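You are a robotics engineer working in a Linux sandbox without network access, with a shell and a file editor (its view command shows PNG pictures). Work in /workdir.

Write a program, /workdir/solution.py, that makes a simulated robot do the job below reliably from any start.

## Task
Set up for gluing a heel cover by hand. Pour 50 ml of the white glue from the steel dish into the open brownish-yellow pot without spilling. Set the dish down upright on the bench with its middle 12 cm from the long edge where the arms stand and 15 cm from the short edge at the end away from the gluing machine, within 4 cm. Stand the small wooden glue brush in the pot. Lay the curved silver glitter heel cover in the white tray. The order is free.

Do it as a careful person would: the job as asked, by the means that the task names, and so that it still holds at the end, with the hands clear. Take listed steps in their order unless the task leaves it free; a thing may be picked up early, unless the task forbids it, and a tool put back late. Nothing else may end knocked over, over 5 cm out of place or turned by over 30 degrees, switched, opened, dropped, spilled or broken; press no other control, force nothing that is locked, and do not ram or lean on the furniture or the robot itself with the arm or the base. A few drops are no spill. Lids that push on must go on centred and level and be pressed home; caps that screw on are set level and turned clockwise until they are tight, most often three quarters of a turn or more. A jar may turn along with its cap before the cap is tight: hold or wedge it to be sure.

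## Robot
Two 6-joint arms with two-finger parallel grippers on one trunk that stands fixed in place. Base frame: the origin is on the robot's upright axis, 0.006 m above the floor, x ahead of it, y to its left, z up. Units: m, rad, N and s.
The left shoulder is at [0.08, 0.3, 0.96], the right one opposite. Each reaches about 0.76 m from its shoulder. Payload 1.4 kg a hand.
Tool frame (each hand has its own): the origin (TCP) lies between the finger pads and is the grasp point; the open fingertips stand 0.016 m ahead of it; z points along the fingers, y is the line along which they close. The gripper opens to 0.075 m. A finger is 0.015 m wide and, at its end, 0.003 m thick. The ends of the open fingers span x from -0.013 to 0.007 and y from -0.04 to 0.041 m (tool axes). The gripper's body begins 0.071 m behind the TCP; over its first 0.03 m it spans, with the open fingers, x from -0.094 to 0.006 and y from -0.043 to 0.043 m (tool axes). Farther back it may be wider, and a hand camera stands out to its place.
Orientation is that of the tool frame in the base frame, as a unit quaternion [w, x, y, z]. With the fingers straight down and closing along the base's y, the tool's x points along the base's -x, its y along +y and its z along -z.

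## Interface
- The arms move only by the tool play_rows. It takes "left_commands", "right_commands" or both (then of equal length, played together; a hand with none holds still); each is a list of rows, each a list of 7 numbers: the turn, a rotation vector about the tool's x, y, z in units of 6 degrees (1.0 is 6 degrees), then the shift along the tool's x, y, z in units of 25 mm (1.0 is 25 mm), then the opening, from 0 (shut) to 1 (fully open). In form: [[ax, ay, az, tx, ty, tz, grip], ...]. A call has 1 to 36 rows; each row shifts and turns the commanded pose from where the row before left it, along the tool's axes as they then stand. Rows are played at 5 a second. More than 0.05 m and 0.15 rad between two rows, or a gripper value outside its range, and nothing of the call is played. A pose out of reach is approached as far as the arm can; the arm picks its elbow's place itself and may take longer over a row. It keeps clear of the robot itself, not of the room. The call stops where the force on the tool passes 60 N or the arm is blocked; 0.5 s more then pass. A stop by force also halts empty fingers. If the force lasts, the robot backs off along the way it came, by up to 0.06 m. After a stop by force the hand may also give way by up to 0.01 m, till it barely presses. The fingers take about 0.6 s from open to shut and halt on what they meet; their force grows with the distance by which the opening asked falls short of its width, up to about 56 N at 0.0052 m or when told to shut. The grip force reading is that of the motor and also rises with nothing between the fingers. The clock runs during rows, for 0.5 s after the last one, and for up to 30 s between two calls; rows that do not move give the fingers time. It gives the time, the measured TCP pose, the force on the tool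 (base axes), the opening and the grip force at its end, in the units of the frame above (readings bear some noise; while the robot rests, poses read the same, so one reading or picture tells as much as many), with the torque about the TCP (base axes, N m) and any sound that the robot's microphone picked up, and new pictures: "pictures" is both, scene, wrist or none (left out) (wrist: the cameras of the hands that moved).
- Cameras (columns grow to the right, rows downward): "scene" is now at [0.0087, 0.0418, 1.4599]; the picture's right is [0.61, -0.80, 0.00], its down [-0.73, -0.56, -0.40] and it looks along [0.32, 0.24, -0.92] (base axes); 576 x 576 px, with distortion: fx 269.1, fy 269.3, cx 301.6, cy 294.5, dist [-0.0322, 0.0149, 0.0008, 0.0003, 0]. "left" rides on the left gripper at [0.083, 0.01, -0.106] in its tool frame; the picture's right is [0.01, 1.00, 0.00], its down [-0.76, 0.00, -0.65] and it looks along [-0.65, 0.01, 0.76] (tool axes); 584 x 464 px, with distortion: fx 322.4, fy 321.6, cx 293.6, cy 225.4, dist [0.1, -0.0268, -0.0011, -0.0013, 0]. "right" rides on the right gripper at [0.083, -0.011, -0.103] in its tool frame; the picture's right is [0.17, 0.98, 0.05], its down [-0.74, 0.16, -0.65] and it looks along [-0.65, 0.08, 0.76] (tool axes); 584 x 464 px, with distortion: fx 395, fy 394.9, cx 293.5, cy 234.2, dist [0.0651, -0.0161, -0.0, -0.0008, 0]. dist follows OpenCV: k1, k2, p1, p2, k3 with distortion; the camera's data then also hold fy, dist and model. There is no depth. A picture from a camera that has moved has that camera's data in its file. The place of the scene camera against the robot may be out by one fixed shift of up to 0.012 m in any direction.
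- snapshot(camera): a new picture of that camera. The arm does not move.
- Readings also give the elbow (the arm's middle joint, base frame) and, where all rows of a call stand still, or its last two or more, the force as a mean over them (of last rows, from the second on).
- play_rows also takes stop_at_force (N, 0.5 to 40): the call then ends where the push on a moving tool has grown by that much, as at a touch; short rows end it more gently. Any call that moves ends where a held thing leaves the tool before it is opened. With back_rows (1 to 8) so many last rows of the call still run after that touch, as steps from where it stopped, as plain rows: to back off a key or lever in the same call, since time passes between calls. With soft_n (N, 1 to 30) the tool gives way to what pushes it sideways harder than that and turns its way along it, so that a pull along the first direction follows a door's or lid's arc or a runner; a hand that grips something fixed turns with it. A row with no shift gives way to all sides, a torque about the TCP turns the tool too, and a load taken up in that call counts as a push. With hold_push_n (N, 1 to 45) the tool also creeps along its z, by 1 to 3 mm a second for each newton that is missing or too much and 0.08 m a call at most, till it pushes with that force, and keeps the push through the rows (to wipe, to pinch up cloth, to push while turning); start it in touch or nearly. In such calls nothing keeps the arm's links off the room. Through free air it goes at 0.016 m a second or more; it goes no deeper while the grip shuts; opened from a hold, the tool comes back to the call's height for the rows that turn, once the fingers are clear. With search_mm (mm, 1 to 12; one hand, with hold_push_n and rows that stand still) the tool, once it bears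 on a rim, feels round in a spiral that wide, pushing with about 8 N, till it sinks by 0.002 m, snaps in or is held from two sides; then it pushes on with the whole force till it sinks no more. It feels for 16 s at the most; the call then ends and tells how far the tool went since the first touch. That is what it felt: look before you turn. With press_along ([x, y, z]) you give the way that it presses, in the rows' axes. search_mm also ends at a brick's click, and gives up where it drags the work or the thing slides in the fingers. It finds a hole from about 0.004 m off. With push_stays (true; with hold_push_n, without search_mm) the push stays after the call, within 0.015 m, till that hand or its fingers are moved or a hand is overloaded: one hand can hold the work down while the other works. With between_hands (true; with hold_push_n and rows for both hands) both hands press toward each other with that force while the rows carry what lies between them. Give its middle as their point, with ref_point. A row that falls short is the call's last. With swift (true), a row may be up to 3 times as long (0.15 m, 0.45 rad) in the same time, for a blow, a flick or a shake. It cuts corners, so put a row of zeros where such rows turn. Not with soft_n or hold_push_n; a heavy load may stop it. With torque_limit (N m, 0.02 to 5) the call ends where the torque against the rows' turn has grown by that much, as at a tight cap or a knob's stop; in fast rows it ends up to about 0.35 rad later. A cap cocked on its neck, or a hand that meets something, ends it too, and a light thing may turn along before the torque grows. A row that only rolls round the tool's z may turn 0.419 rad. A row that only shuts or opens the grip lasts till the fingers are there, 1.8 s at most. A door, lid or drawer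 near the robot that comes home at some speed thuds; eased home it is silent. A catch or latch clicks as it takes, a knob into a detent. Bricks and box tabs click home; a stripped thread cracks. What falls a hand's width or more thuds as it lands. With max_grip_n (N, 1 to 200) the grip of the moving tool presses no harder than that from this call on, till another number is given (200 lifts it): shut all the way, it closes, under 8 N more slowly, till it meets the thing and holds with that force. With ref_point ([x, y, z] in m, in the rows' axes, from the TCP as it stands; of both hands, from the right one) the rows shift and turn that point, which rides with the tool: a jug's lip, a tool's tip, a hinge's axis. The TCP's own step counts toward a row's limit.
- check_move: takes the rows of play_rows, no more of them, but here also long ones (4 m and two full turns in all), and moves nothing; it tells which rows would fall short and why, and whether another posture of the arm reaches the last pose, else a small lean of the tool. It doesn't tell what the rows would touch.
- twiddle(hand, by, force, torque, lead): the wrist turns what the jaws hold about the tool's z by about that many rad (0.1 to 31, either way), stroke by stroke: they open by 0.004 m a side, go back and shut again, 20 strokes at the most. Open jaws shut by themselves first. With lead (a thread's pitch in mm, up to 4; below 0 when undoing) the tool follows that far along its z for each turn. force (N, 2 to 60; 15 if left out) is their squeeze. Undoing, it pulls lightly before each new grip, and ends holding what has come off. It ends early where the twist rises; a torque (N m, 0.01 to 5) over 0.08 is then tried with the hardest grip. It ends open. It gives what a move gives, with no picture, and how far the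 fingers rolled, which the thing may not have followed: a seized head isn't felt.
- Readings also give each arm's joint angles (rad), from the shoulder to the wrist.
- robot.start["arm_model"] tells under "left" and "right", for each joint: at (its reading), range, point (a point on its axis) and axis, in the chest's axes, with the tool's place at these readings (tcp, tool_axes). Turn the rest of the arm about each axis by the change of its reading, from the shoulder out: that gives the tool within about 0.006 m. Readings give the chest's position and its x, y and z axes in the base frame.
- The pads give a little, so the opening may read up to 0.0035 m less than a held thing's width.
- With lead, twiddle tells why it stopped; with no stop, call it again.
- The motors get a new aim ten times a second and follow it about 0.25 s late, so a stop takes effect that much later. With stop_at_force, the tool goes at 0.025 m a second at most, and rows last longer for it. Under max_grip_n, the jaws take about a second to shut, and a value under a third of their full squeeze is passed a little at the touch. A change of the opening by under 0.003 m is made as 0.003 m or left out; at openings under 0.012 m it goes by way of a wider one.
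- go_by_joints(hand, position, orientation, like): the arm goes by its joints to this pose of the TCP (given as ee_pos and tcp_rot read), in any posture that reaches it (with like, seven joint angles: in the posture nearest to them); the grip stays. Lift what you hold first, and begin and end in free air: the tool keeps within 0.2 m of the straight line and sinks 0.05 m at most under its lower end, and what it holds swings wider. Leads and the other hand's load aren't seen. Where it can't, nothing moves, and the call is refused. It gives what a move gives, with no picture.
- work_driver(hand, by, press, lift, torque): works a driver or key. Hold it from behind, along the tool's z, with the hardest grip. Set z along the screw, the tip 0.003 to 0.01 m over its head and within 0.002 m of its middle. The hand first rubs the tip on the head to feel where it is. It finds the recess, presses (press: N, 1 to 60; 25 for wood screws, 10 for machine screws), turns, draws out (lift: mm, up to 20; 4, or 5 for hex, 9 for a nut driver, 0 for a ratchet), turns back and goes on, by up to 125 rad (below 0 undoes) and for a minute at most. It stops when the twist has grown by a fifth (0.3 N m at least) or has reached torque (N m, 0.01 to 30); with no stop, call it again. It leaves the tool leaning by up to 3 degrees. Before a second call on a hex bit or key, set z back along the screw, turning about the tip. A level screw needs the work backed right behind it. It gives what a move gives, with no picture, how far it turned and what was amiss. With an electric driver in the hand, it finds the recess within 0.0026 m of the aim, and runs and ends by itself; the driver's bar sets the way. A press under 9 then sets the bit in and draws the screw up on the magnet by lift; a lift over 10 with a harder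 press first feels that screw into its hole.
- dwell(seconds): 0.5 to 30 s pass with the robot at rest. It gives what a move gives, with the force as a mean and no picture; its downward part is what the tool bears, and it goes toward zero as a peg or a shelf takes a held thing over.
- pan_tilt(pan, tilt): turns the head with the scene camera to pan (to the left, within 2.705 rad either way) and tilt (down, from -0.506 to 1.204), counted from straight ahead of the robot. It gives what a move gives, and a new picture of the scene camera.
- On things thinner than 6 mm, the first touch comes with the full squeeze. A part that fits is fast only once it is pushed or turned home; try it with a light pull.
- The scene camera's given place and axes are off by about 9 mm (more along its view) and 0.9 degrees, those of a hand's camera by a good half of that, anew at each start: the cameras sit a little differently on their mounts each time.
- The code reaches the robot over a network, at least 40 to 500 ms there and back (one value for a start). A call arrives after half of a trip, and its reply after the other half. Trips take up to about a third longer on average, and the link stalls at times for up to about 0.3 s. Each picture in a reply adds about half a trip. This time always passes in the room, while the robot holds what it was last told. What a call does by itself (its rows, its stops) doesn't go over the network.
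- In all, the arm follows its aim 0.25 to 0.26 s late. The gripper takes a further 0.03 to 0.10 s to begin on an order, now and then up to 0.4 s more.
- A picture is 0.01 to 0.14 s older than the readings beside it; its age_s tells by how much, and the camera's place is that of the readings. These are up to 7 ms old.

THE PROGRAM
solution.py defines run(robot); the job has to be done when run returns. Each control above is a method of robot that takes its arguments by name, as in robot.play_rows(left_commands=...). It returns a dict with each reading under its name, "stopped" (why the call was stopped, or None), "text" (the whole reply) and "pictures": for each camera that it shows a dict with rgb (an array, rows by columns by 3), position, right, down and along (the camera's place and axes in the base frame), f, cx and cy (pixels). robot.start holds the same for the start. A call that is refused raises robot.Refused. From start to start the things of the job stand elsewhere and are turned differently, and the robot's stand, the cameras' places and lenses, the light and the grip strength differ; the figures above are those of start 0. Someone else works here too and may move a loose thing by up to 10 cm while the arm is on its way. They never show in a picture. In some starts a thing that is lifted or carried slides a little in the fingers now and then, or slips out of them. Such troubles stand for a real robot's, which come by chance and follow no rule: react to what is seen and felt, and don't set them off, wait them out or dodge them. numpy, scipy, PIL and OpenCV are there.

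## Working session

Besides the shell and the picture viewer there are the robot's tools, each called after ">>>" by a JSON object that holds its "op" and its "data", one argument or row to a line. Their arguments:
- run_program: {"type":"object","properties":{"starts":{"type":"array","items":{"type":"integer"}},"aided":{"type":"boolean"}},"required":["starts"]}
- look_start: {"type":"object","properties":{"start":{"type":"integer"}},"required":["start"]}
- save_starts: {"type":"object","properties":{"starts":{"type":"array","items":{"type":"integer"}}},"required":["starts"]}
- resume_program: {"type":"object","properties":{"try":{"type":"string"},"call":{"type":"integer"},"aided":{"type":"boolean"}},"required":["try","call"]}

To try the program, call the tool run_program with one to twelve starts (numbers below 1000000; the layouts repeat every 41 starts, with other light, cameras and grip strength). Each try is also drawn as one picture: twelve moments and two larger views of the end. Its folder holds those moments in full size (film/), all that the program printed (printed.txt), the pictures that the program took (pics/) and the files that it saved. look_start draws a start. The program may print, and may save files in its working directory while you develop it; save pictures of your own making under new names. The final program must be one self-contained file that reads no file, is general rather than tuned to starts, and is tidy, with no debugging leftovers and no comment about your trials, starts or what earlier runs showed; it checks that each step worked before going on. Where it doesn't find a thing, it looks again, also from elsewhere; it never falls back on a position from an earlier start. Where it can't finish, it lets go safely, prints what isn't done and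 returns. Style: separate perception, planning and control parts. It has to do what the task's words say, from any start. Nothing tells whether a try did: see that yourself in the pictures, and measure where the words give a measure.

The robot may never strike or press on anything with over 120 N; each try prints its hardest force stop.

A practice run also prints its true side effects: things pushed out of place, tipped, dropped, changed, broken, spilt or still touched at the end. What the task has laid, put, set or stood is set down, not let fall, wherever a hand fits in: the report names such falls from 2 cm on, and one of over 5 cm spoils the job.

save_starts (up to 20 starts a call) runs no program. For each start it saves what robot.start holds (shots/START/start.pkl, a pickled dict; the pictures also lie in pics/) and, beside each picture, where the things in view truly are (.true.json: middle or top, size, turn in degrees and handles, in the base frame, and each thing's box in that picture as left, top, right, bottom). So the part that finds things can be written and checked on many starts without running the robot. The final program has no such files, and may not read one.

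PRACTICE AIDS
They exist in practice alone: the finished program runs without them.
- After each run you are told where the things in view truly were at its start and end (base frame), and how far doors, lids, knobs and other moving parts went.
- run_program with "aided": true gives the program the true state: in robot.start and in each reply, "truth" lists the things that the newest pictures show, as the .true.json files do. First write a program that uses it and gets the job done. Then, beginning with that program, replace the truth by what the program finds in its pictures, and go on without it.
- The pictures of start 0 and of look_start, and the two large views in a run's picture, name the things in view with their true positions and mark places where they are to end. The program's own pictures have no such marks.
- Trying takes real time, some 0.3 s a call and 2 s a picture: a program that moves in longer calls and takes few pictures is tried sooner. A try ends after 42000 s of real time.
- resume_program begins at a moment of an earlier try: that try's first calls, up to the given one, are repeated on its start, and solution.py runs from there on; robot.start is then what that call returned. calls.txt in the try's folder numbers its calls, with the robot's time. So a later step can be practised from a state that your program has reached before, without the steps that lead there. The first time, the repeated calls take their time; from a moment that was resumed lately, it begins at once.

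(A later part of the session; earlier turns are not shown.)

```bash
cd /workdir; cat src/90_job.py
```

```text
def required(plan, what):
    if plan is None:
        raise Trouble(f"no way to {what}")
    return plan


class Step:
    """A part of the job.  `do` begins by looking, so that it can be tried again after any mishap."""

    words = ""
    tries = 6

    def __init__(self, work):
        self.work, self.arm = work, work.hand

    def do(self):
        raise NotImplementedError

    def put_back(self):
        raise NotImplementedError

    def attempt(self):
        """Do the step, and return what kept it from being done, if anything did."""
        for _ in range(self.tries):
            try:
                return self.do()
            except Exception as error:      # whatever went wrong, the hand has to be freed safely
                trouble = error
                self.recover()
            if self.arm.holds or isinstance(trouble, PastMending):
                break
        return trouble

    def recover(self):
        """Put down what the hand still holds, and take it clear."""
        for _ in range(2):
            with suppress(Exception):
                if self.arm.holds:
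                    self.put_back()
                self.arm.load = NO_LOAD
                self.withdraw()

    def withdraw(self):
        arm = self.arm
        rise = self.work.bench.z + 0.12 - arm.goal.p[2]
        if rise > 0.01:
            arm.follow(lifted(arm.model, self.work.room(arm, BRUSH), arm.goal, rise) or arm.goal.raised(0.03))


class LookRound(Step):
    words = "finding the bench, the dish and the pot"
    tries = 3

    def do(self):
        with suppress(Trouble):     # what is missing is looked for again when it is needed
            self.work.survey(THINGS)
        self.work.calibrate()

    def recover(self):
        """The hands are empty and clear of the bench."""


class LayCover(Step):
    words = "laying the heel cover in the tray"
    origin = None       # where the cover was last taken up, and a pose above that
    empty_share = 0.0   # how much of the tray looked like the cover before that was first taken up

    def do(self):
        work = self.work
        arm = self.arm = self.choose_arm()
        if self.lies_in_tray():
            return
        work.inspect(arm, COVER)
        plan = required(self.plan(arm), "take the cover to the tray")
        self.pick_up(plan)
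        self.let_down(*self.bring_over_tray(plan))
        if not self.lies_in_tray():
            raise Trouble("the cover doesn't show in the tray")

    def plan(self, arm):
        work = self.work
        cover, tray = work.locate(COVER), work.locate(TRAY)
        return plan_cover(arm.model, work.room(arm, partner_rests=True), cover, tray)

    def choose_arm(self):
        work = self.work
        plans = {arm: self.plan(arm) for arm in (work.hand, work.other)}
        best = cheapest([plan and (plan.cost + 0.3 * (arm is not self.arm), arm) for arm, plan in plans.items()])
        arm = best[1] if best else self.arm
        if arm is work.other and not arm.model.offset.any():
            work.watch_pot()
        work.rest(work.partner(arm))
        return arm

    def lies_in_tray(self):
        view = self.work.inspect(self.arm, TRAY)
        share = cover_share(view, self.work.places[TRAY], self.work.bench.scale)
        if self.origin is None:
            self.empty_share = share
        return share > self.empty_share + 0.08

    def pick_up(self, plan):
        work, arm = self.work, self.arm
        arm.grip = FOLD_OPENING
        arm.travel(work.room(arm), plan.grasp.raised(0.045))
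        above = lifted(arm.model, work.room(arm), plan.grasp, FOLD_LIFT)
        grasp = work.land_at(arm, COVER, plan.grasp)
        self.origin = grasp, above
        arm.press_evenly(FOLD_PRESS)
        arm.set_grip(0.0, step=0.01)
        arm.follow(grasp.raised(0.02), above, speed=0.08)
        if not arm.holds:
            raise Trouble("the cover slides away under the fingers")
        arm.load = FOLD_LOAD

    def bring_over_tray(self, plan):
        """Hold the cover over the tray; return the pose for letting go and one clear above it."""
        work, arm = self.work, self.arm
        confirmed = False
        for _ in range(4):
            tray, room = work.places[TRAY], work.room(arm)
            release = required(plan_laying(arm.model, room, tray, plan.flip, plan.pitch), "reach into the tray")[1]
            above = lifted(arm.model, room, release, FOLD_LIFT, FOLD_LOAD)
            arm.travel(room, above)
            try:
                return work.home_in(arm, TRAY, release, lambda pose: pose.shifted(0.7 * (above.p - release.p))), above
            except Moved:
                if confirmed:       # the cover merely hides too much of it
                    work.places[TRAY] = tray
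                    return release, above
            arm.follow(above)
            work.inspect(arm, TRAY)
            confirmed = apart(tray.p, work.places[TRAY].p) < 0.015
        raise Trouble("the tray keeps moving")

    def let_down(self, release, above):
        arm = self.arm
        if not arm.holds:
            raise Trouble("the cover has slipped out of the fingers")
        arm.touch_down(release, 0.01)
        arm.follow(arm.goal.raised(0.006))
        arm.set_grip(laying_opening(release), step=0.022)
        arm.load = NO_LOAD
        arm.follow(above, speed=0.08)

    def put_back(self):
        self.withdraw()
        self.arm.travel(self.work.room(self.arm), self.origin[1])
        self.let_down(*self.origin)


class DishStep(Step):
    """What the steps with the dish have in common."""

    def room(self):
        return self.work.room(self.arm, DISH)

    def pick_up(self, plan_use=None):
        work, arm = self.work, self.arm
        grasp = required(plan_dish(arm.model, self.room(), work.places[DISH], plan_use), "handle the dish")[1]
        arm.grip = WALL_OPENING
        arm.travel(work.room(arm), backed_off(grasp, 0.07))
        grasp = work.home_in(arm, DISH, grasp,
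                             lambda pose: backed_off(pose, 0.055), lambda pose: backed_off(pose, 0.03))
        arm.follow(grasp, speed=0.04)
        arm.settle(0.0015)
        self.in_hand = work.places[DISH].carried(arm.pose.inverse())
        arm.shut_gently()
        arm.follow(grasp.raised(0.025), speed=0.04)
        arm.settle(0.005)
        self.check_hold()

    def measure_hold(self):
        """See how the dish sits in the fingers."""
        tool = self.arm.pose
        if not self.arm.holds:
            raise Trouble("the dish is not in the hand")
        finder = VesselFinder(self.arm.look())
        dish = finder.find_held(self.in_hand.carried(tool), tool.to_world(WALL_POINT), tool.R[:, 1])
        self.in_hand = dish.carried(tool.inverse())

    def check_hold(self):
        self.measure_hold()
        if hold_depth(self.in_hand) < LEAST_HOLD:
            raise Trouble("the dish has slid in the fingers")

    def carry(self, end, check=None):
        """Lift the dish and take it level to a pose, with a check before it goes on its way."""
        path = level_carry(self.arm.model, self.room(), self.in_hand, self.arm.goal, end)
        self.arm.follow(path[0], speed=0.06, spin=0.35)
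        if check:
            check()
        self.arm.follow(path[1:], end, speed=0.07, spin=0.35)

    def set_down(self, spot):
        work, arm = self.work, self.arm

        def release():
            return required(plan_set_down(arm.model, self.room(), self.in_hand, arm.goal, spot), "set the dish down")[1]

        if apart(arm.goal.p, release().p) > 0.015:
            self.carry(release().raised(0.03))
        self.measure_hold()
        arm.touch_down(release(), 0.035)
        work.places[DISH] = self.in_hand.carried(arm.pose).but(axis=UP)
        arm.set_grip(WALL_OPENING, step=0.01)
        arm.follow(backed_off(arm.pose, 0.045), speed=0.05)
        self.withdraw()

    def put_back(self):
        here = self.in_hand.carried(self.arm.goal).p
        for spot in sorted((self.work.bench.goal, self.work.places[DISH].foot), key=lambda spot: apart(spot, here)):
            with suppress(Trouble):
                if self.arm.holds:
                    self.set_down(spot)


class PourGlue(DishStep):
    """The dish is its own measure: its tilt sets how much stays in it, its level tells how much has left."""

    words = "pouring 50 ml of glue into the pot without spilling"
    poured = 0.0        # ml in the pot
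    spilt = 0.0         # ml that have left the dish while it wasn't pouring
    total = None        # ml in the dish and the pot together
    tipped = False      # since the dish's level was last read

    def do(self):
        self.take_stock()
        if self.poured < POUR_ML - POUR_SHORT:
            self.pour_from(self.work.places[DISH], self.total - POUR_ML)
            self.take_stock()
        if self.poured < POUR_ML - POUR_SHORT:
            raise Trouble(f"only about {self.poured:.0f} ml are in the pot")
        if self.poured > POUR_ML + 2 * POUR_SHORT:
            raise PastMending(f"about {self.poured:.0f} ml have left the dish")
        if self.spilt > POUR_SHORT:
            raise PastMending(f"the glue is in the pot, but about {self.spilt:.0f} ml more were spilt")

    def take_stock(self):
        """Read the level in the standing dish."""
        self.work.rest(self.work.other)
        self.work.inspect(self.arm, DISH)
        content = self.work.places[DISH].content()
        if self.tipped:
            drop = self.total - content
            self.poured = drop + np.clip(self.poured - drop, -4, 4) / 2
        elif self.total is not None:
            self.spilt += self.total - self.poured - content
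        self.total, self.tipped = content + self.poured, False

    def pour_from(self, dish, keep):
        """Take up the dish, pour till so many ml are left in it, and set it down."""
        work, arm = self.work, self.arm
        work.watch_pot()
        eye, most = work.other.model.camera(work.other.pose).p, tilt_keeping(dish, keep - 5)
        self.pot, self.tilt, self.tilt_error = work.places[POT], 0.0, 0.0

        def plan(in_hand):
            return plan_pour(arm.model, self.room(), in_hand, self.pot, most, eye)

        self.pick_up(plan)
        self.pour = required(plan(self.in_hand), "pour from the dish")
        self.carry(pour_pose(self.in_hand, self.pour, self.pot, 0.0).raised(UNAIMED_RISE), self.check_hold)
        arm.settle()
        self.check_hold()
        try:
            self.line_up(max(tilt_keeping(dish, dish.content()) - radians(10), 0.0))
            self.meter(dish, keep)
        finally:
            if arm.holds:
                self.tip(0.0, spin=0.3, wait=2.0)
        self.set_down(work.bench.goal)

    def line_up(self, tilt):
        """Bring the lip over the pot, at a tilt at which nothing runs yet."""
        self.tip(tilt, spin=0.15, rise=UNAIMED_RISE)
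        self.tipping_lag = self.arm.lag         # enough to let the dish sink onto the pot
        self.arm.settle()
        if not self.aim(reach=0.045, most=0.07):
            raise Trouble("the dish doesn't show beside the pot")
        self.tip(tilt, spin=0.15)
        self.arm.settle()
        self.aim(most=0.008)

    def meter(self, dish, keep):
        arm, missing, self.tipped = self.arm, POUR_ML - self.poured, True
        for spare in [ml for ml in (32, 18, 8) if ml < missing - 5] + [3, 0]:
            opening = arm.opening
            tilt = angle_between(arm.pose.R @ self.in_hand.axis, UP) + self.tilt_error
            arm.allow_for(self.tipping_lag)
            self.tip(self.tilt + max(tilt_keeping(dish, keep + spare) - tilt, 0), spin=0.06, wait=1.0 if spare else 3.0)
            self.poured, self.tipping_lag = POUR_ML - spare, (self.tipping_lag + arm.lag) / 2
            if opening - arm.opening > 0.0006:
                self.check_hold()
            self.aim()

    def tip(self, tilt, spin, wait=0.0, rise=0.0):
        tilts, self.tilt = np.linspace(self.tilt, tilt, 10)[1:], tilt
        self.arm.follow([pour_pose(self.in_hand, self.pour, self.pot, angle).raised(rise) for angle in tilts],
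                        speed=0.04, spin=spin, wait=wait)

    def aim(self, reach=0.02, most=0.002):
        """See the dish and the pot in one picture and mend the aim, by so much at most; return whether they show."""
        pot, dish = self.work.places[POT], self.in_hand.carried(self.arm.pose)
        expected = dish.shifted(pot.p - self.pot.p).run_level()
        view = self.work.check_pot(expected.hull(0.006))
        seen = VesselFinder(view).find_afar(expected, reach)
        if seen is None or seen.support < 0.65:
            return False
        miss = expected.p - seen.p
        self.pot = self.pot.shifted(miss * most / max(np.linalg.norm(miss), most))
        tilt = self.tipped and read_tilt(view, seen, dish.axis)
        if tilt and tilt > radians(30):     # before that, the glue covers the whole floor
            self.tilt_error += 0.6 * (tilt - angle_between(dish.axis, UP) - self.tilt_error)
        return True


class PlaceDish(DishStep):
    words = "setting the dish down by the bench's corner"

    def do(self):
        self.work.rest(self.work.other)
        if not self.stands_at_goal():
            self.pick_up()
            self.set_down(self.work.bench.goal)
            if not self.stands_at_goal():
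                raise Trouble("the dish stands too far from its place")

    def stands_at_goal(self):
        self.work.inspect(self.arm, DISH)
        return apart(self.work.places[DISH].p, self.work.bench.goal) < 0.03


class StandBrush(Step):
    words = "standing the brush in the pot"

    def do(self):
        work = self.work
        work.rest(work.other)
        before = self.look_into_pot()
        self.fetch()
        self.stand()
        work.rest(work.other)
        if changed_share(before, self.look_into_pot()) < 0.02:
            del work.places[BRUSH]
            raise Trouble("the brush doesn't show in the pot")

    def look_into_pot(self):
        return VesselFinder(self.work.inspect(self.arm, POT)).opening(self.work.places[POT])

    def fetch(self):
        work, arm = self.work, self.arm
        for _ in range(3):
            work.inspect(arm, BRUSH)
            plan = required(plan_brush(arm.model, work.room(arm, BRUSH), work.places[BRUSH], work.places[POT]),
                            "take the brush to the pot")
            self.pick_up(plan.grasp)
            if plan.stopover is None:
                return
            self.lay_down(plan.stopover)
        raise Trouble("no hold on the brush lets it be stood up")

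    def pick_up(self, planned):
        work, arm = self.work, self.arm
        arm.grip = BRUSH_OPENING
        arm.travel(work.room(arm), planned.raised(0.04))
        above = lifted(arm.model, work.room(arm, BRUSH), planned, BRUSH_LIFT)
        grasp = work.land_at(arm, BRUSH, planned)
        along = work.places[BRUSH].R[:, 0]      # across it, the fingers centre the brush themselves
        self.origin = grasp.shifted(along * (along @ (arm.pose.p - grasp.p)))
        self.in_hand = self.origin.inverse() @ work.places[BRUSH]
        arm.set_grip(0.0, step=0.013)
        if not 0.003 < arm.opening < 0.014:
            arm.set_grip(BRUSH_OPENING)
            raise Trouble("the fingers missed the brush")
        del work.places[BRUSH]
        arm.load = brush_load(self.in_hand, work.bench.scale)
        arm.follow(above, speed=0.08)

    def lay_down(self, release):
        work, arm = self.work, self.arm
        arm.travel(work.room(arm), release.raised(0.04))
        arm.touch_down(release, 0.025)
        work.places[BRUSH], arm.load = arm.pose @ self.in_hand, NO_LOAD
        arm.set_grip(BRUSH_OPENING, step=0.013)
        self.withdraw()

    def bring_over_pot(self):
        """Hold the brush upright over the pot, as seen from just beside; return the pose for letting go."""
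        work, arm = self.work, self.arm
        for _ in range(4):
            pot, room = work.places[POT], work.room(arm)
            release = required(plan_standing(arm.model, room, pot, self.in_hand), "stand the brush up")[1]
            arm.travel(room, plan_glance(arm.model, room, over_rim(release, pot), arm.load))
            arm.settle(0.003)
            if not work.sight(arm, POT):
                work.inspect(arm, POT)
            release = release.shifted(work.places[POT].p - pot.p)
            above = over_rim(release, pot)
            if apart(pot.p, work.places[POT].p) < 0.015 and min(map(arm.model.slack, (release, above))) > 0.04:
                arm.travel(work.room(arm), above)
                return release
        raise Trouble("the brush can't be brought over the pot")

    def stand(self):
        work, arm = self.work, self.arm
        doubted = None
        for _ in range(3):
            release, pot = self.bring_over_pot(), work.places[POT]
            arm.settle(0.003)
            arm.follow(release.raised(0.03), speed=0.06)
            seen = VesselFinder(arm.look()).find(pot, 0.015)
            if seen and apart(seen.p, pot.p) < 0.015 or doubted and apart(doubted.p, pot.p) < 0.01:
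                return self.let_go(release)
            doubted = pot
            arm.follow(over_rim(release, pot), speed=0.06)
        raise Trouble("the pot keeps moving")

    def let_go(self, release):
        arm = self.arm
        if not arm.holds:
            raise Trouble("the brush has slipped out of the fingers")
        arm.touch_down(release, 0.002)
        arm.set_grip(BRUSH_OPENING, step=0.009)
        arm.load = NO_LOAD
        arm.follow(release.shifted(UP * 0.025 - release.R[:, 2] * 0.04), speed=0.06)
        self.work.places[BRUSH] = release @ self.in_hand

    def put_back(self):
        arm, pot = self.arm, self.work.places[POT]
        rise = pot.centre[2] + BRUSH_LENGTH - arm.goal.p[2]
        if rise > 0 and apart(arm.goal.p, pot.p) < 0.06:
            arm.follow(arm.goal.raised(rise), speed=0.05)
        self.lay_down(self.origin)


def run(robot):
    work = Workplace(robot)
    lost = LookRound(work).attempt()
    for step in (LayCover(work), PourGlue(work), PlaceDish(work), StandBrush(work)):
        trouble = lost or ("a hand is not free" if work.hand.holds or work.other.holds else step.attempt())
        print(f"Not done: {step.words}: {trouble}." if trouble else f"Done: {step.words}.")
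    for arm in (work.other, work.hand):
        with suppress(Trouble):
            if not arm.holds:
                work.rest(arm)
```

```bash
cd /workdir; cat src/80_scene.py src/70_arm.py
```

```text
# =============================================================================
# The job
# =============================================================================
THINGS = (DISH, POT, COVER, BRUSH, TRAY)
HEAD_TURNS = [(-0.2, 1.0), (-0.55, 0.9), (0.2, 1.1)]     # pan and tilt
# How large each thing is, and from how far a hand's camera looks at it.
LOOKS = {DISH: (0.06, 0.21), POT: (0.065, 0.24), COVER: (0.08, 0.27), BRUSH: (0.065, 0.25), TRAY: (0.09, 0.34)}


class Workplace:
    """Keeps what is known of the bench and its things, and looks to keep it true."""

    def __init__(self, robot):
        self.link = Link(robot)
        self.hand, self.other = Arm(self.link, "right"), Arm(self.link, "left")
        self.bench = None
        self.places = {}                    # a Vessel or a Pose for each thing that is on the bench
        self.head_shift = np.zeros(3)       # brings the head camera into line with the hand's

    def partner(self, arm):
        return self.other if arm is self.hand else self.hand

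    def room(self, arm, *without, partner_rests=False):
        """What an arm has to keep clear of."""
        still = self.partner(arm)
        balls = still.model.balls(plan_rest(still.model) if partner_rests else still.pose, still.opening)
        as_read = balls + np.r_[arm.model.offset - still.model.offset, 0]       # the robot's own guard goes by these
        places = {thing: place for thing, place in self.places.items() if thing not in without}
        return Room(self.bench, places, np.vstack([balls, as_read]))

    def rest(self, arm):
        if arm.goal.gap(plan_rest(arm.model))[0] > 0.03:
            arm.travel(self.room(arm), plan_rest(arm.model))

    def head_view(self, pan, tilt):
        view = View(self.link.call("pan_tilt", pan=pan, tilt=tilt)["pictures"]["scene"])
        view.hide(box_corners(TRUNK) + heading(0) * 0.012)
        view.hide_balls(np.vstack([self.hand.balls, self.other.balls]))
        view.pose = view.pose.shifted(self.head_shift)
        return view

    def find(self, view, thing, anywhere=False):
        """Where a view shows a thing, or None."""
        known = None if anywhere else self.places.get(thing)
        if isinstance(thing, Pattern):
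            return find_flat(view, self.bench, thing, known)
        close = known and VesselFinder(view).find_again(known)
        support = close.support if close else 0.0
        farther = support < 0.8 and find_vessel(view, self.bench, thing, known and known.p)
        if farther and farther.support > support + 0.03:
            return farther
        return close if support > 0.65 else None

    def note(self, view, thing, place):
        """Keep a place; a vessel stands upright, and on the bench if its size tells its distance badly."""
        if isinstance(place, Vessel):
            place = place.but(axis=UP)
            if np.linalg.norm(place.centre - view.pose.p) > 0.6:
                place.centre = view.at_height(place.centre, self.bench.z + place.height)
        self.places[thing] = place

    def sight(self, arm, thing):
        """Look for a thing from where a hand is, and return the view if it is there.

        A vessel also serves as a plumb line for the arm.
        """
        view = arm.look(calibrate=True)
        view.hide_balls(self.partner(arm).balls)
        place = self.find(view, thing)
        if place is None:
            return None
        if isinstance(place, Vessel):
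            if angle_between(place.axis, UP) > radians(12):
                return None
            place = place.carried(view.pose.inverse())
            arm.model.learn_upright(arm.pose, view.pose.R @ place.axis)
            view.pose = arm.model.camera(arm.pose)
            place = place.carried(view.pose)
        self.note(view, thing, place)
        return view

    def face(self, arm, target, radius, distance):
        if not arm.holds:
            arm.grip = FULL_OPENING
        arm.travel(self.room(arm), plan_look(arm.model, self.room(arm), target, radius, distance))

    def inspect(self, arm, thing, distance=None):
        """Measure a thing's place with a hand's camera, and return the view."""
        radius, usual = LOOKS[thing]
        for _ in range(3):
            expected = self.locate(thing).p
            self.face(arm, expected, radius, distance or usual)
            view = self.sight(arm, thing)
            if view and apart(expected, self.places[thing].p) < 0.15 * (distance or usual):
                return view
            if view is None:
                with suppress(Trouble):
                    self.face(arm, expected, radius + 0.06, 0.42)
                if not self.sight(arm, thing):
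                    self.survey([thing])
        raise Trouble(f"the {thing.name} can't be made out from close by")

    def locate(self, thing):
        if thing not in self.places:
            self.survey([thing])
        return self.places[thing]

    def survey(self, things):
        """Find things with the head camera, or else with the hands' cameras along the bench."""
        self.rest(self.other)
        self.rest(self.hand)
        missing = list(things)
        for view in self.overviews():
            for thing in list(missing):
                place = self.find(view, thing, anywhere=True)
                if place is not None:
                    self.note(view, thing, place)
                    missing.remove(thing)
            if not missing:
                return
        raise Trouble(f"the {missing[0].name} is not to be found")

    def overviews(self):
        for pan, tilt in HEAD_TURNS:
            view = self.head_view(pan, tilt)
            self.bench = self.bench or find_bench(view)
            if self.bench:
                yield view
        if self.bench is None:
            raise Trouble("the bench is not to be found")
        for arm, along in ((self.other, (-0.65, -0.8)), (self.hand, (-0.5, -0.25))):
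            for x in along:
                with suppress(Trouble):
                    self.face(arm, self.bench.frame.to_world([x, 0.13, 0]), 0.06, 0.42)
                yield arm.look()
            self.rest(arm)

    def calibrate(self):
        """Measure the workplace's size, and the head camera's error, by two looks at the dish."""
        hand, rough, pot, sights = self.hand, self.locate(DISH), self.locate(POT), []
        for distance in (0.42, 0.21):
            view = self.inspect(hand, DISH, distance)
            sights.append((hand.read_pose, self.places[DISH].centre - view.pose.p))
        far, near = (hand.model.camera(hand.model.as_true(pose)).p for pose, _ in sights)
        apparent = sights[0][1] - sights[1][1]
        size = np.clip((near - far) @ apparent / (apparent @ apparent), 0.95, 1.05)
        weight = 0.4 if np.linalg.norm(near - far - apparent) < 0.035 else 0.0      # else it was moved meanwhile
        scale = self.bench.scale * size ** weight
        dish = self.places[DISH].rescaled(scale, near)
        if apart(dish.p, rough.p) > 0.03:       # it may have been moved since the head saw it
            self.survey([DISH])
            rough = min(rough, self.places[DISH], key=lambda seen: apart(seen.p, dish.p))
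        shift = dish.foot - rough.foot
        self.head_shift = shift if apart(dish.p, rough.p) < 0.06 else shift * UP
        self.bench = Bench(self.bench.frame.shifted(self.head_shift), scale)
        self.places = {thing: place.shifted(self.head_shift) for thing, place in self.places.items()}
        self.places.update({DISH: dish, POT: pot.shifted(self.head_shift).but(scale=scale)})

    def home_in(self, arm, thing, goal, *stages):
        """Near a goal at a thing by stages, looking at each, and return the goal as corrected."""
        for stage in stages:
            for _ in range(4):
                arm.follow(stage(goal))
                arm.settle(0.003)
                before = self.places[thing]
                if not self.sight(arm, thing) or apart(before.p, self.places[thing].p) > 0.03:
                    raise Moved(f"the {thing.name} is not where it was")
                now = self.places[thing]
                goal = now @ before.inverse() @ goal if isinstance(now, Pose) else goal.shifted(now.p - before.p)
                if goal.gap(arm.pose)[1] > 0.35:
                    raise Moved(f"the {thing.name} has turned")
                if np.linalg.norm(now.p - before.p) < 0.005:
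                    break
        return goal

    def land_at(self, arm, thing, grasp):
        """Set the fingertips on the bench at a flat thing; what they feel corrects the arm's height."""
        for _ in range(3):
            grasp = self.home_in(arm, thing, grasp, lambda pose: pose.raised(0.03))
            if not arm.touch_down(grasp, 0.03):
                raise Trouble("the fingers don't find the bench")
            error = arm.pose.p[2] - grasp.p[2]
            arm.model.offset = arm.model.offset - UP * error
            if abs(error) < 0.005:
                break
        return grasp

    def watch_pot(self):
        """Measure the pot, have the other hand watch it, and bring what the two see into line."""
        hand, other = self.hand, self.other
        self.inspect(hand, POT)
        known = self.places[POT]
        self.rest(hand)
        other.grip = FULL_OPENING
        other.travel(self.room(other), plan_watch(other.model, self.room(other), known))
        if not self.sight(other, POT):
            raise Moved("the pot doesn't show to the other hand")
        error, self.places[POT] = known.p - self.places[POT].p, known
        if np.linalg.norm(error) > 0.03:
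            self.inspect(hand, POT)
            if apart(known.p, self.places[POT].p) > 0.02:
                raise Moved("the pot is not where it was")
        other.model.offset = other.model.offset + error
        self.places[POT] = known

    def check_pot(self, in_front):
        """A view from the watching hand, in which the pot has to stand where it stood."""
        view, known = self.other.look(), self.places[POT]
        view.hide_balls(self.hand.balls)
        clear = copy.deepcopy(view)
        clear.hide(in_front)
        if VesselFinder(clear).support(known) < 0.58:
            self.note(view, POT, find_vessel(view, self.bench, POT, known.p) or known)
            raise Moved("the pot is not where it was")
        return view


# =============================================================================
# Control
# =============================================================================
ROW_TIME, ROW_TURN, ROW_SHIFT, MOST_ROWS = 0.2, radians(6), 0.025, 36
BEARING_LAG = 0.012     # friction alone doesn't hold a hand so far above its command
BEARING_FORCE = 13.0    # nor does it add so much to the force
FIRM_SQUEEZE = 33.0
GRIP_STEP = 0.0033      # the gripper makes a smaller change by way of a wider opening


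class Link:
    """The robot's controls, with the latest readings kept."""

    def __init__(self, robot):
        self.robot, self.readings = robot, dict(robot.start)

    def call(self, control, **arguments):
        try:
            reply = getattr(self.robot, control)(**arguments)
        except self.robot.Refused as refusal:
            raise Trouble(f"the robot refused {control}: {refusal}") from refusal
        self.readings.update(reply)
        return reply


def paced(poses, speed, spin):
    """One pose a row along a path, easing in and out of the given top speeds."""
    gaps = [a.gap(b) for a, b in zip(poses, poses[1:])]
    times = np.r_[0, np.cumsum([max(distance / speed, angle / spin, 1e-6) for distance, angle in gaps])]
    count = math.ceil(times[-1] / ROW_TIME + 1.0)
    pace = np.minimum(np.minimum(np.arange(count), np.arange(count)[::-1]) * 0.5 + 0.5, 1.0)
    places = np.interp(np.cumsum(pace) / pace.sum() * times[-1], times, np.arange(len(poses)))
    legs = np.minimum(places.astype(int), len(poses) - 2)
    return [poses[leg].toward(poses[leg + 1], place - leg) for leg, place in zip(legs, places)]


class Arm:
    """Moves one arm through true poses and reads its sensors."""

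    def __init__(self, link, side):
        self.link, self.side = link, side
        start = link.readings
        self.aim = self.read_pose           # the commanded pose
        self.trim = np.zeros(3)             # added to commands, against friction and sag
        self.grip = self.opening            # the commanded opening
        self.load = NO_LOAD                 # balls (tool axes) round what hangs from the fingers
        camera = View(start["pictures"].get(side) or link.call("snapshot", camera=side)["pictures"][side])
        camera.pose = self.aim.inverse() @ camera.pose
        self.model = ArmModel(Kinematics(start["arm_model"][side], np.array(start["chest position"])), camera)
        self.camera_shifts = []

    def reading(self, name):
        return self.link.readings[f"{self.side}_{name}"]

    @property
    def read_pose(self):
        return Pose(np.array(self.reading("ee_pos"), float),
                    Rotation.from_quat(np.roll(self.reading("tcp_rot"), -1)).as_matrix())

    @property
    def pose(self):
        return self.model.as_true(self.read_pose)

    @property
    def goal(self):
        """The true pose that was last asked for."""
        return self.model.as_true(self.aim).shifted(-self.trim)

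    @property
    def lag(self):
        """How far the hand stays above the commanded pose."""
        return self.read_pose.p[2] - self.aim.p[2]

    @property
    def opening(self):
        return self.reading("grip_width")

    @property
    def holds(self):
        """Whether the fingers are shut on something."""
        return self.grip == 0 and self.opening > 0.0012

    @property
    def balls(self):
        return self.model.balls(self.pose, self.opening)

    def play(self, aims):
        """Send one row for each commanded pose."""
        for first in range(0, len(aims), MOST_ROWS):
            rows = []
            for aim in aims[first:first + MOST_ROWS]:
                step, self.aim = self.aim.inverse() @ aim, aim
                rows.append(np.r_[turn_vector(step.R) / ROW_TURN, step.p / ROW_SHIFT,
                                  np.clip(self.grip / FULL_OPENING, 0, 1)].tolist())
            reply = self.link.call("play_rows", **{f"{self.side}_commands": rows})
            if reply["stopped"] or "out of reach" in reply["text"]:
                self.model.berth += 0.008 * ("robot's body" in reply["text"])
                self.stay()
                raise Trouble(f"the {self.side} arm stopped: {reply['stopped'] or 'out of reach'}")

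    def stay(self):
        """Make the present pose the commanded one."""
        self.aim, self.trim = self.read_pose, np.zeros(3)
        with suppress(Trouble):
            self.link.call("go_by_joints", hand=self.side, position=self.reading("ee_pos"),
                           orientation=self.reading("tcp_rot"), like=self.reading("joint angles"))

    def follow(self, *paths, speed=0.1, spin=0.5, wait=0.0):
        """Go along paths (each a pose or a list of poses), slowing down between them."""
        paths = [[path] if isinstance(path, Pose) else path for path in paths]
        for share in (0.7, 0.5, 0.0):
            if min(self.model.slack(pose.shifted(self.trim)) for path in paths for pose in path) < 0.02:
                self.trim = self.trim * share
        aims = [self.aim]
        for path in paths:
            aims += paced([aims[-1]] + [self.model.as_read(pose.shifted(self.trim)) for pose in path], speed, spin)
        if min(map(self.model.kinematics.slack, aims[1:])) < min(self.model.kinematics.slack(self.aim), 0):
            raise Trouble(f"a move is out of the {self.side} arm's reach")
        self.play(aims[1:] + aims[-1:] * round(wait / ROW_TIME))

    def travel(self, room, goal):
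        """Go to a pose through free air."""
        route = plan_route(self.model, room, self.goal, goal, max(self.opening, self.grip), self.load)
        self.trim = np.zeros(3)
        self.follow(route, speed=0.22, spin=0.7)

    def settle(self, within=0.002):
        """Take up what friction and sag have left of the way to the goal."""
        goal = self.goal
        for _ in range(3):
            miss = goal.p - self.pose.p
            trims = [self.trim + share * miss for share in (0.85, 0.4)]
            trims = [t for t in trims if np.linalg.norm(t) < 0.045 and self.model.slack(goal.shifted(t)) > 0.02]
            if np.linalg.norm(miss) < within or not trims:
                return
            self.trim = trims[0]
            self.follow(goal, speed=0.05)

    def allow_for(self, lag):
        """Have later moves make up for so much lag."""
        self.trim = self.trim * FLAT - UP * lag

    def touch_down(self, pose, beyond):
        """Sink to a pose, and at most so far beyond it; return whether the hand has come to bear on something."""
        self.follow(pose.raised(0.016), speed=0.05)
        self.settle()
        free = self.reading("ft_force")[2]
        while self.pose.p[2] > pose.p[2] - beyond:
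            height = self.pose.p[2]
            step = np.clip(BEARING_LAG + 0.002 - self.lag, 0.005, min(0.012, height - pose.p[2] + beyond + 0.005))
            self.follow(self.goal.raised(-step), speed=0.025)
            held_up = self.lag > BEARING_LAG and height - self.pose.p[2] < 0.3 * step
            if held_up or self.reading("ft_force")[2] > free + BEARING_FORCE:
                self.trim = np.zeros(3)
                self.follow(Pose(self.pose.p - UP * 0.004, pose.R))
                return True
        return False

    def press_evenly(self, depth):
        """Press down, and lean sideways till both fingertips bear alike."""
        self.follow(self.goal.raised(-depth), speed=0.04)
        moments = []
        while len(moments) < 12 and (len(moments) < 3 or abs(np.mean(moments[-3:])) > 0.07):
            moments.append(self.pose.R[:, 0] @ self.reading("moment"))
            lean = turn(self.pose.R[:, 0] * np.clip(0.045 * moments[-1], -0.018, 0.018))
            self.follow(self.goal.turned(lean, self.goal.to_world(FOLD_POINT)))

    def set_grip(self, opening, step=FULL_OPENING):
        """Open or shut the fingers, in steps if it has to be gentle."""
        count = max(1, math.ceil(abs(opening - self.grip) / step))
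        for self.grip in np.linspace(self.grip, opening, count + 1)[1:]:
            self.play([self.aim])
        self.play([self.aim])

    def shut_gently(self):
        """Close on a thin wall by the least steps, so that it comes square to the pads without a jerk."""
        self.set_grip(0.013, step=0.005)
        while self.grip > 0:
            self.set_grip(max(min(self.grip, self.opening) - GRIP_STEP, 0.0))
        for change in (-GRIP_STEP, GRIP_STEP, GRIP_STEP):       # fingers that have halted early need a fresh order
            if self.reading("finger_force") < FIRM_SQUEEZE:
                self.set_grip(max(self.opening + change, 0.002))
                self.set_grip(0.0)

    def look(self, calibrate=False):
        """A view from the hand's camera, at its true pose and with the hand masked."""
        view = View(self.link.call("snapshot", camera=self.side)["pictures"][self.side])
        view.pose = self.pose @ self.model.mount
        if calibrate and self.opening > 0.045 and len(self.camera_shifts) < 5:
            shift = camera_offset(view, self.pose, self.opening)
            if shift is not None:
                self.camera_shifts.append(shift)
                self.model.camera_shift = np.median(self.camera_shifts, axis=0)
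        view.pose = self.model.camera(self.pose)
        for hull in self.model.hand_hulls(self.opening):
            view.hide(self.pose.to_world(hull))
        view.hide_balls(carried_balls(self.pose, self.load))
        return view
```

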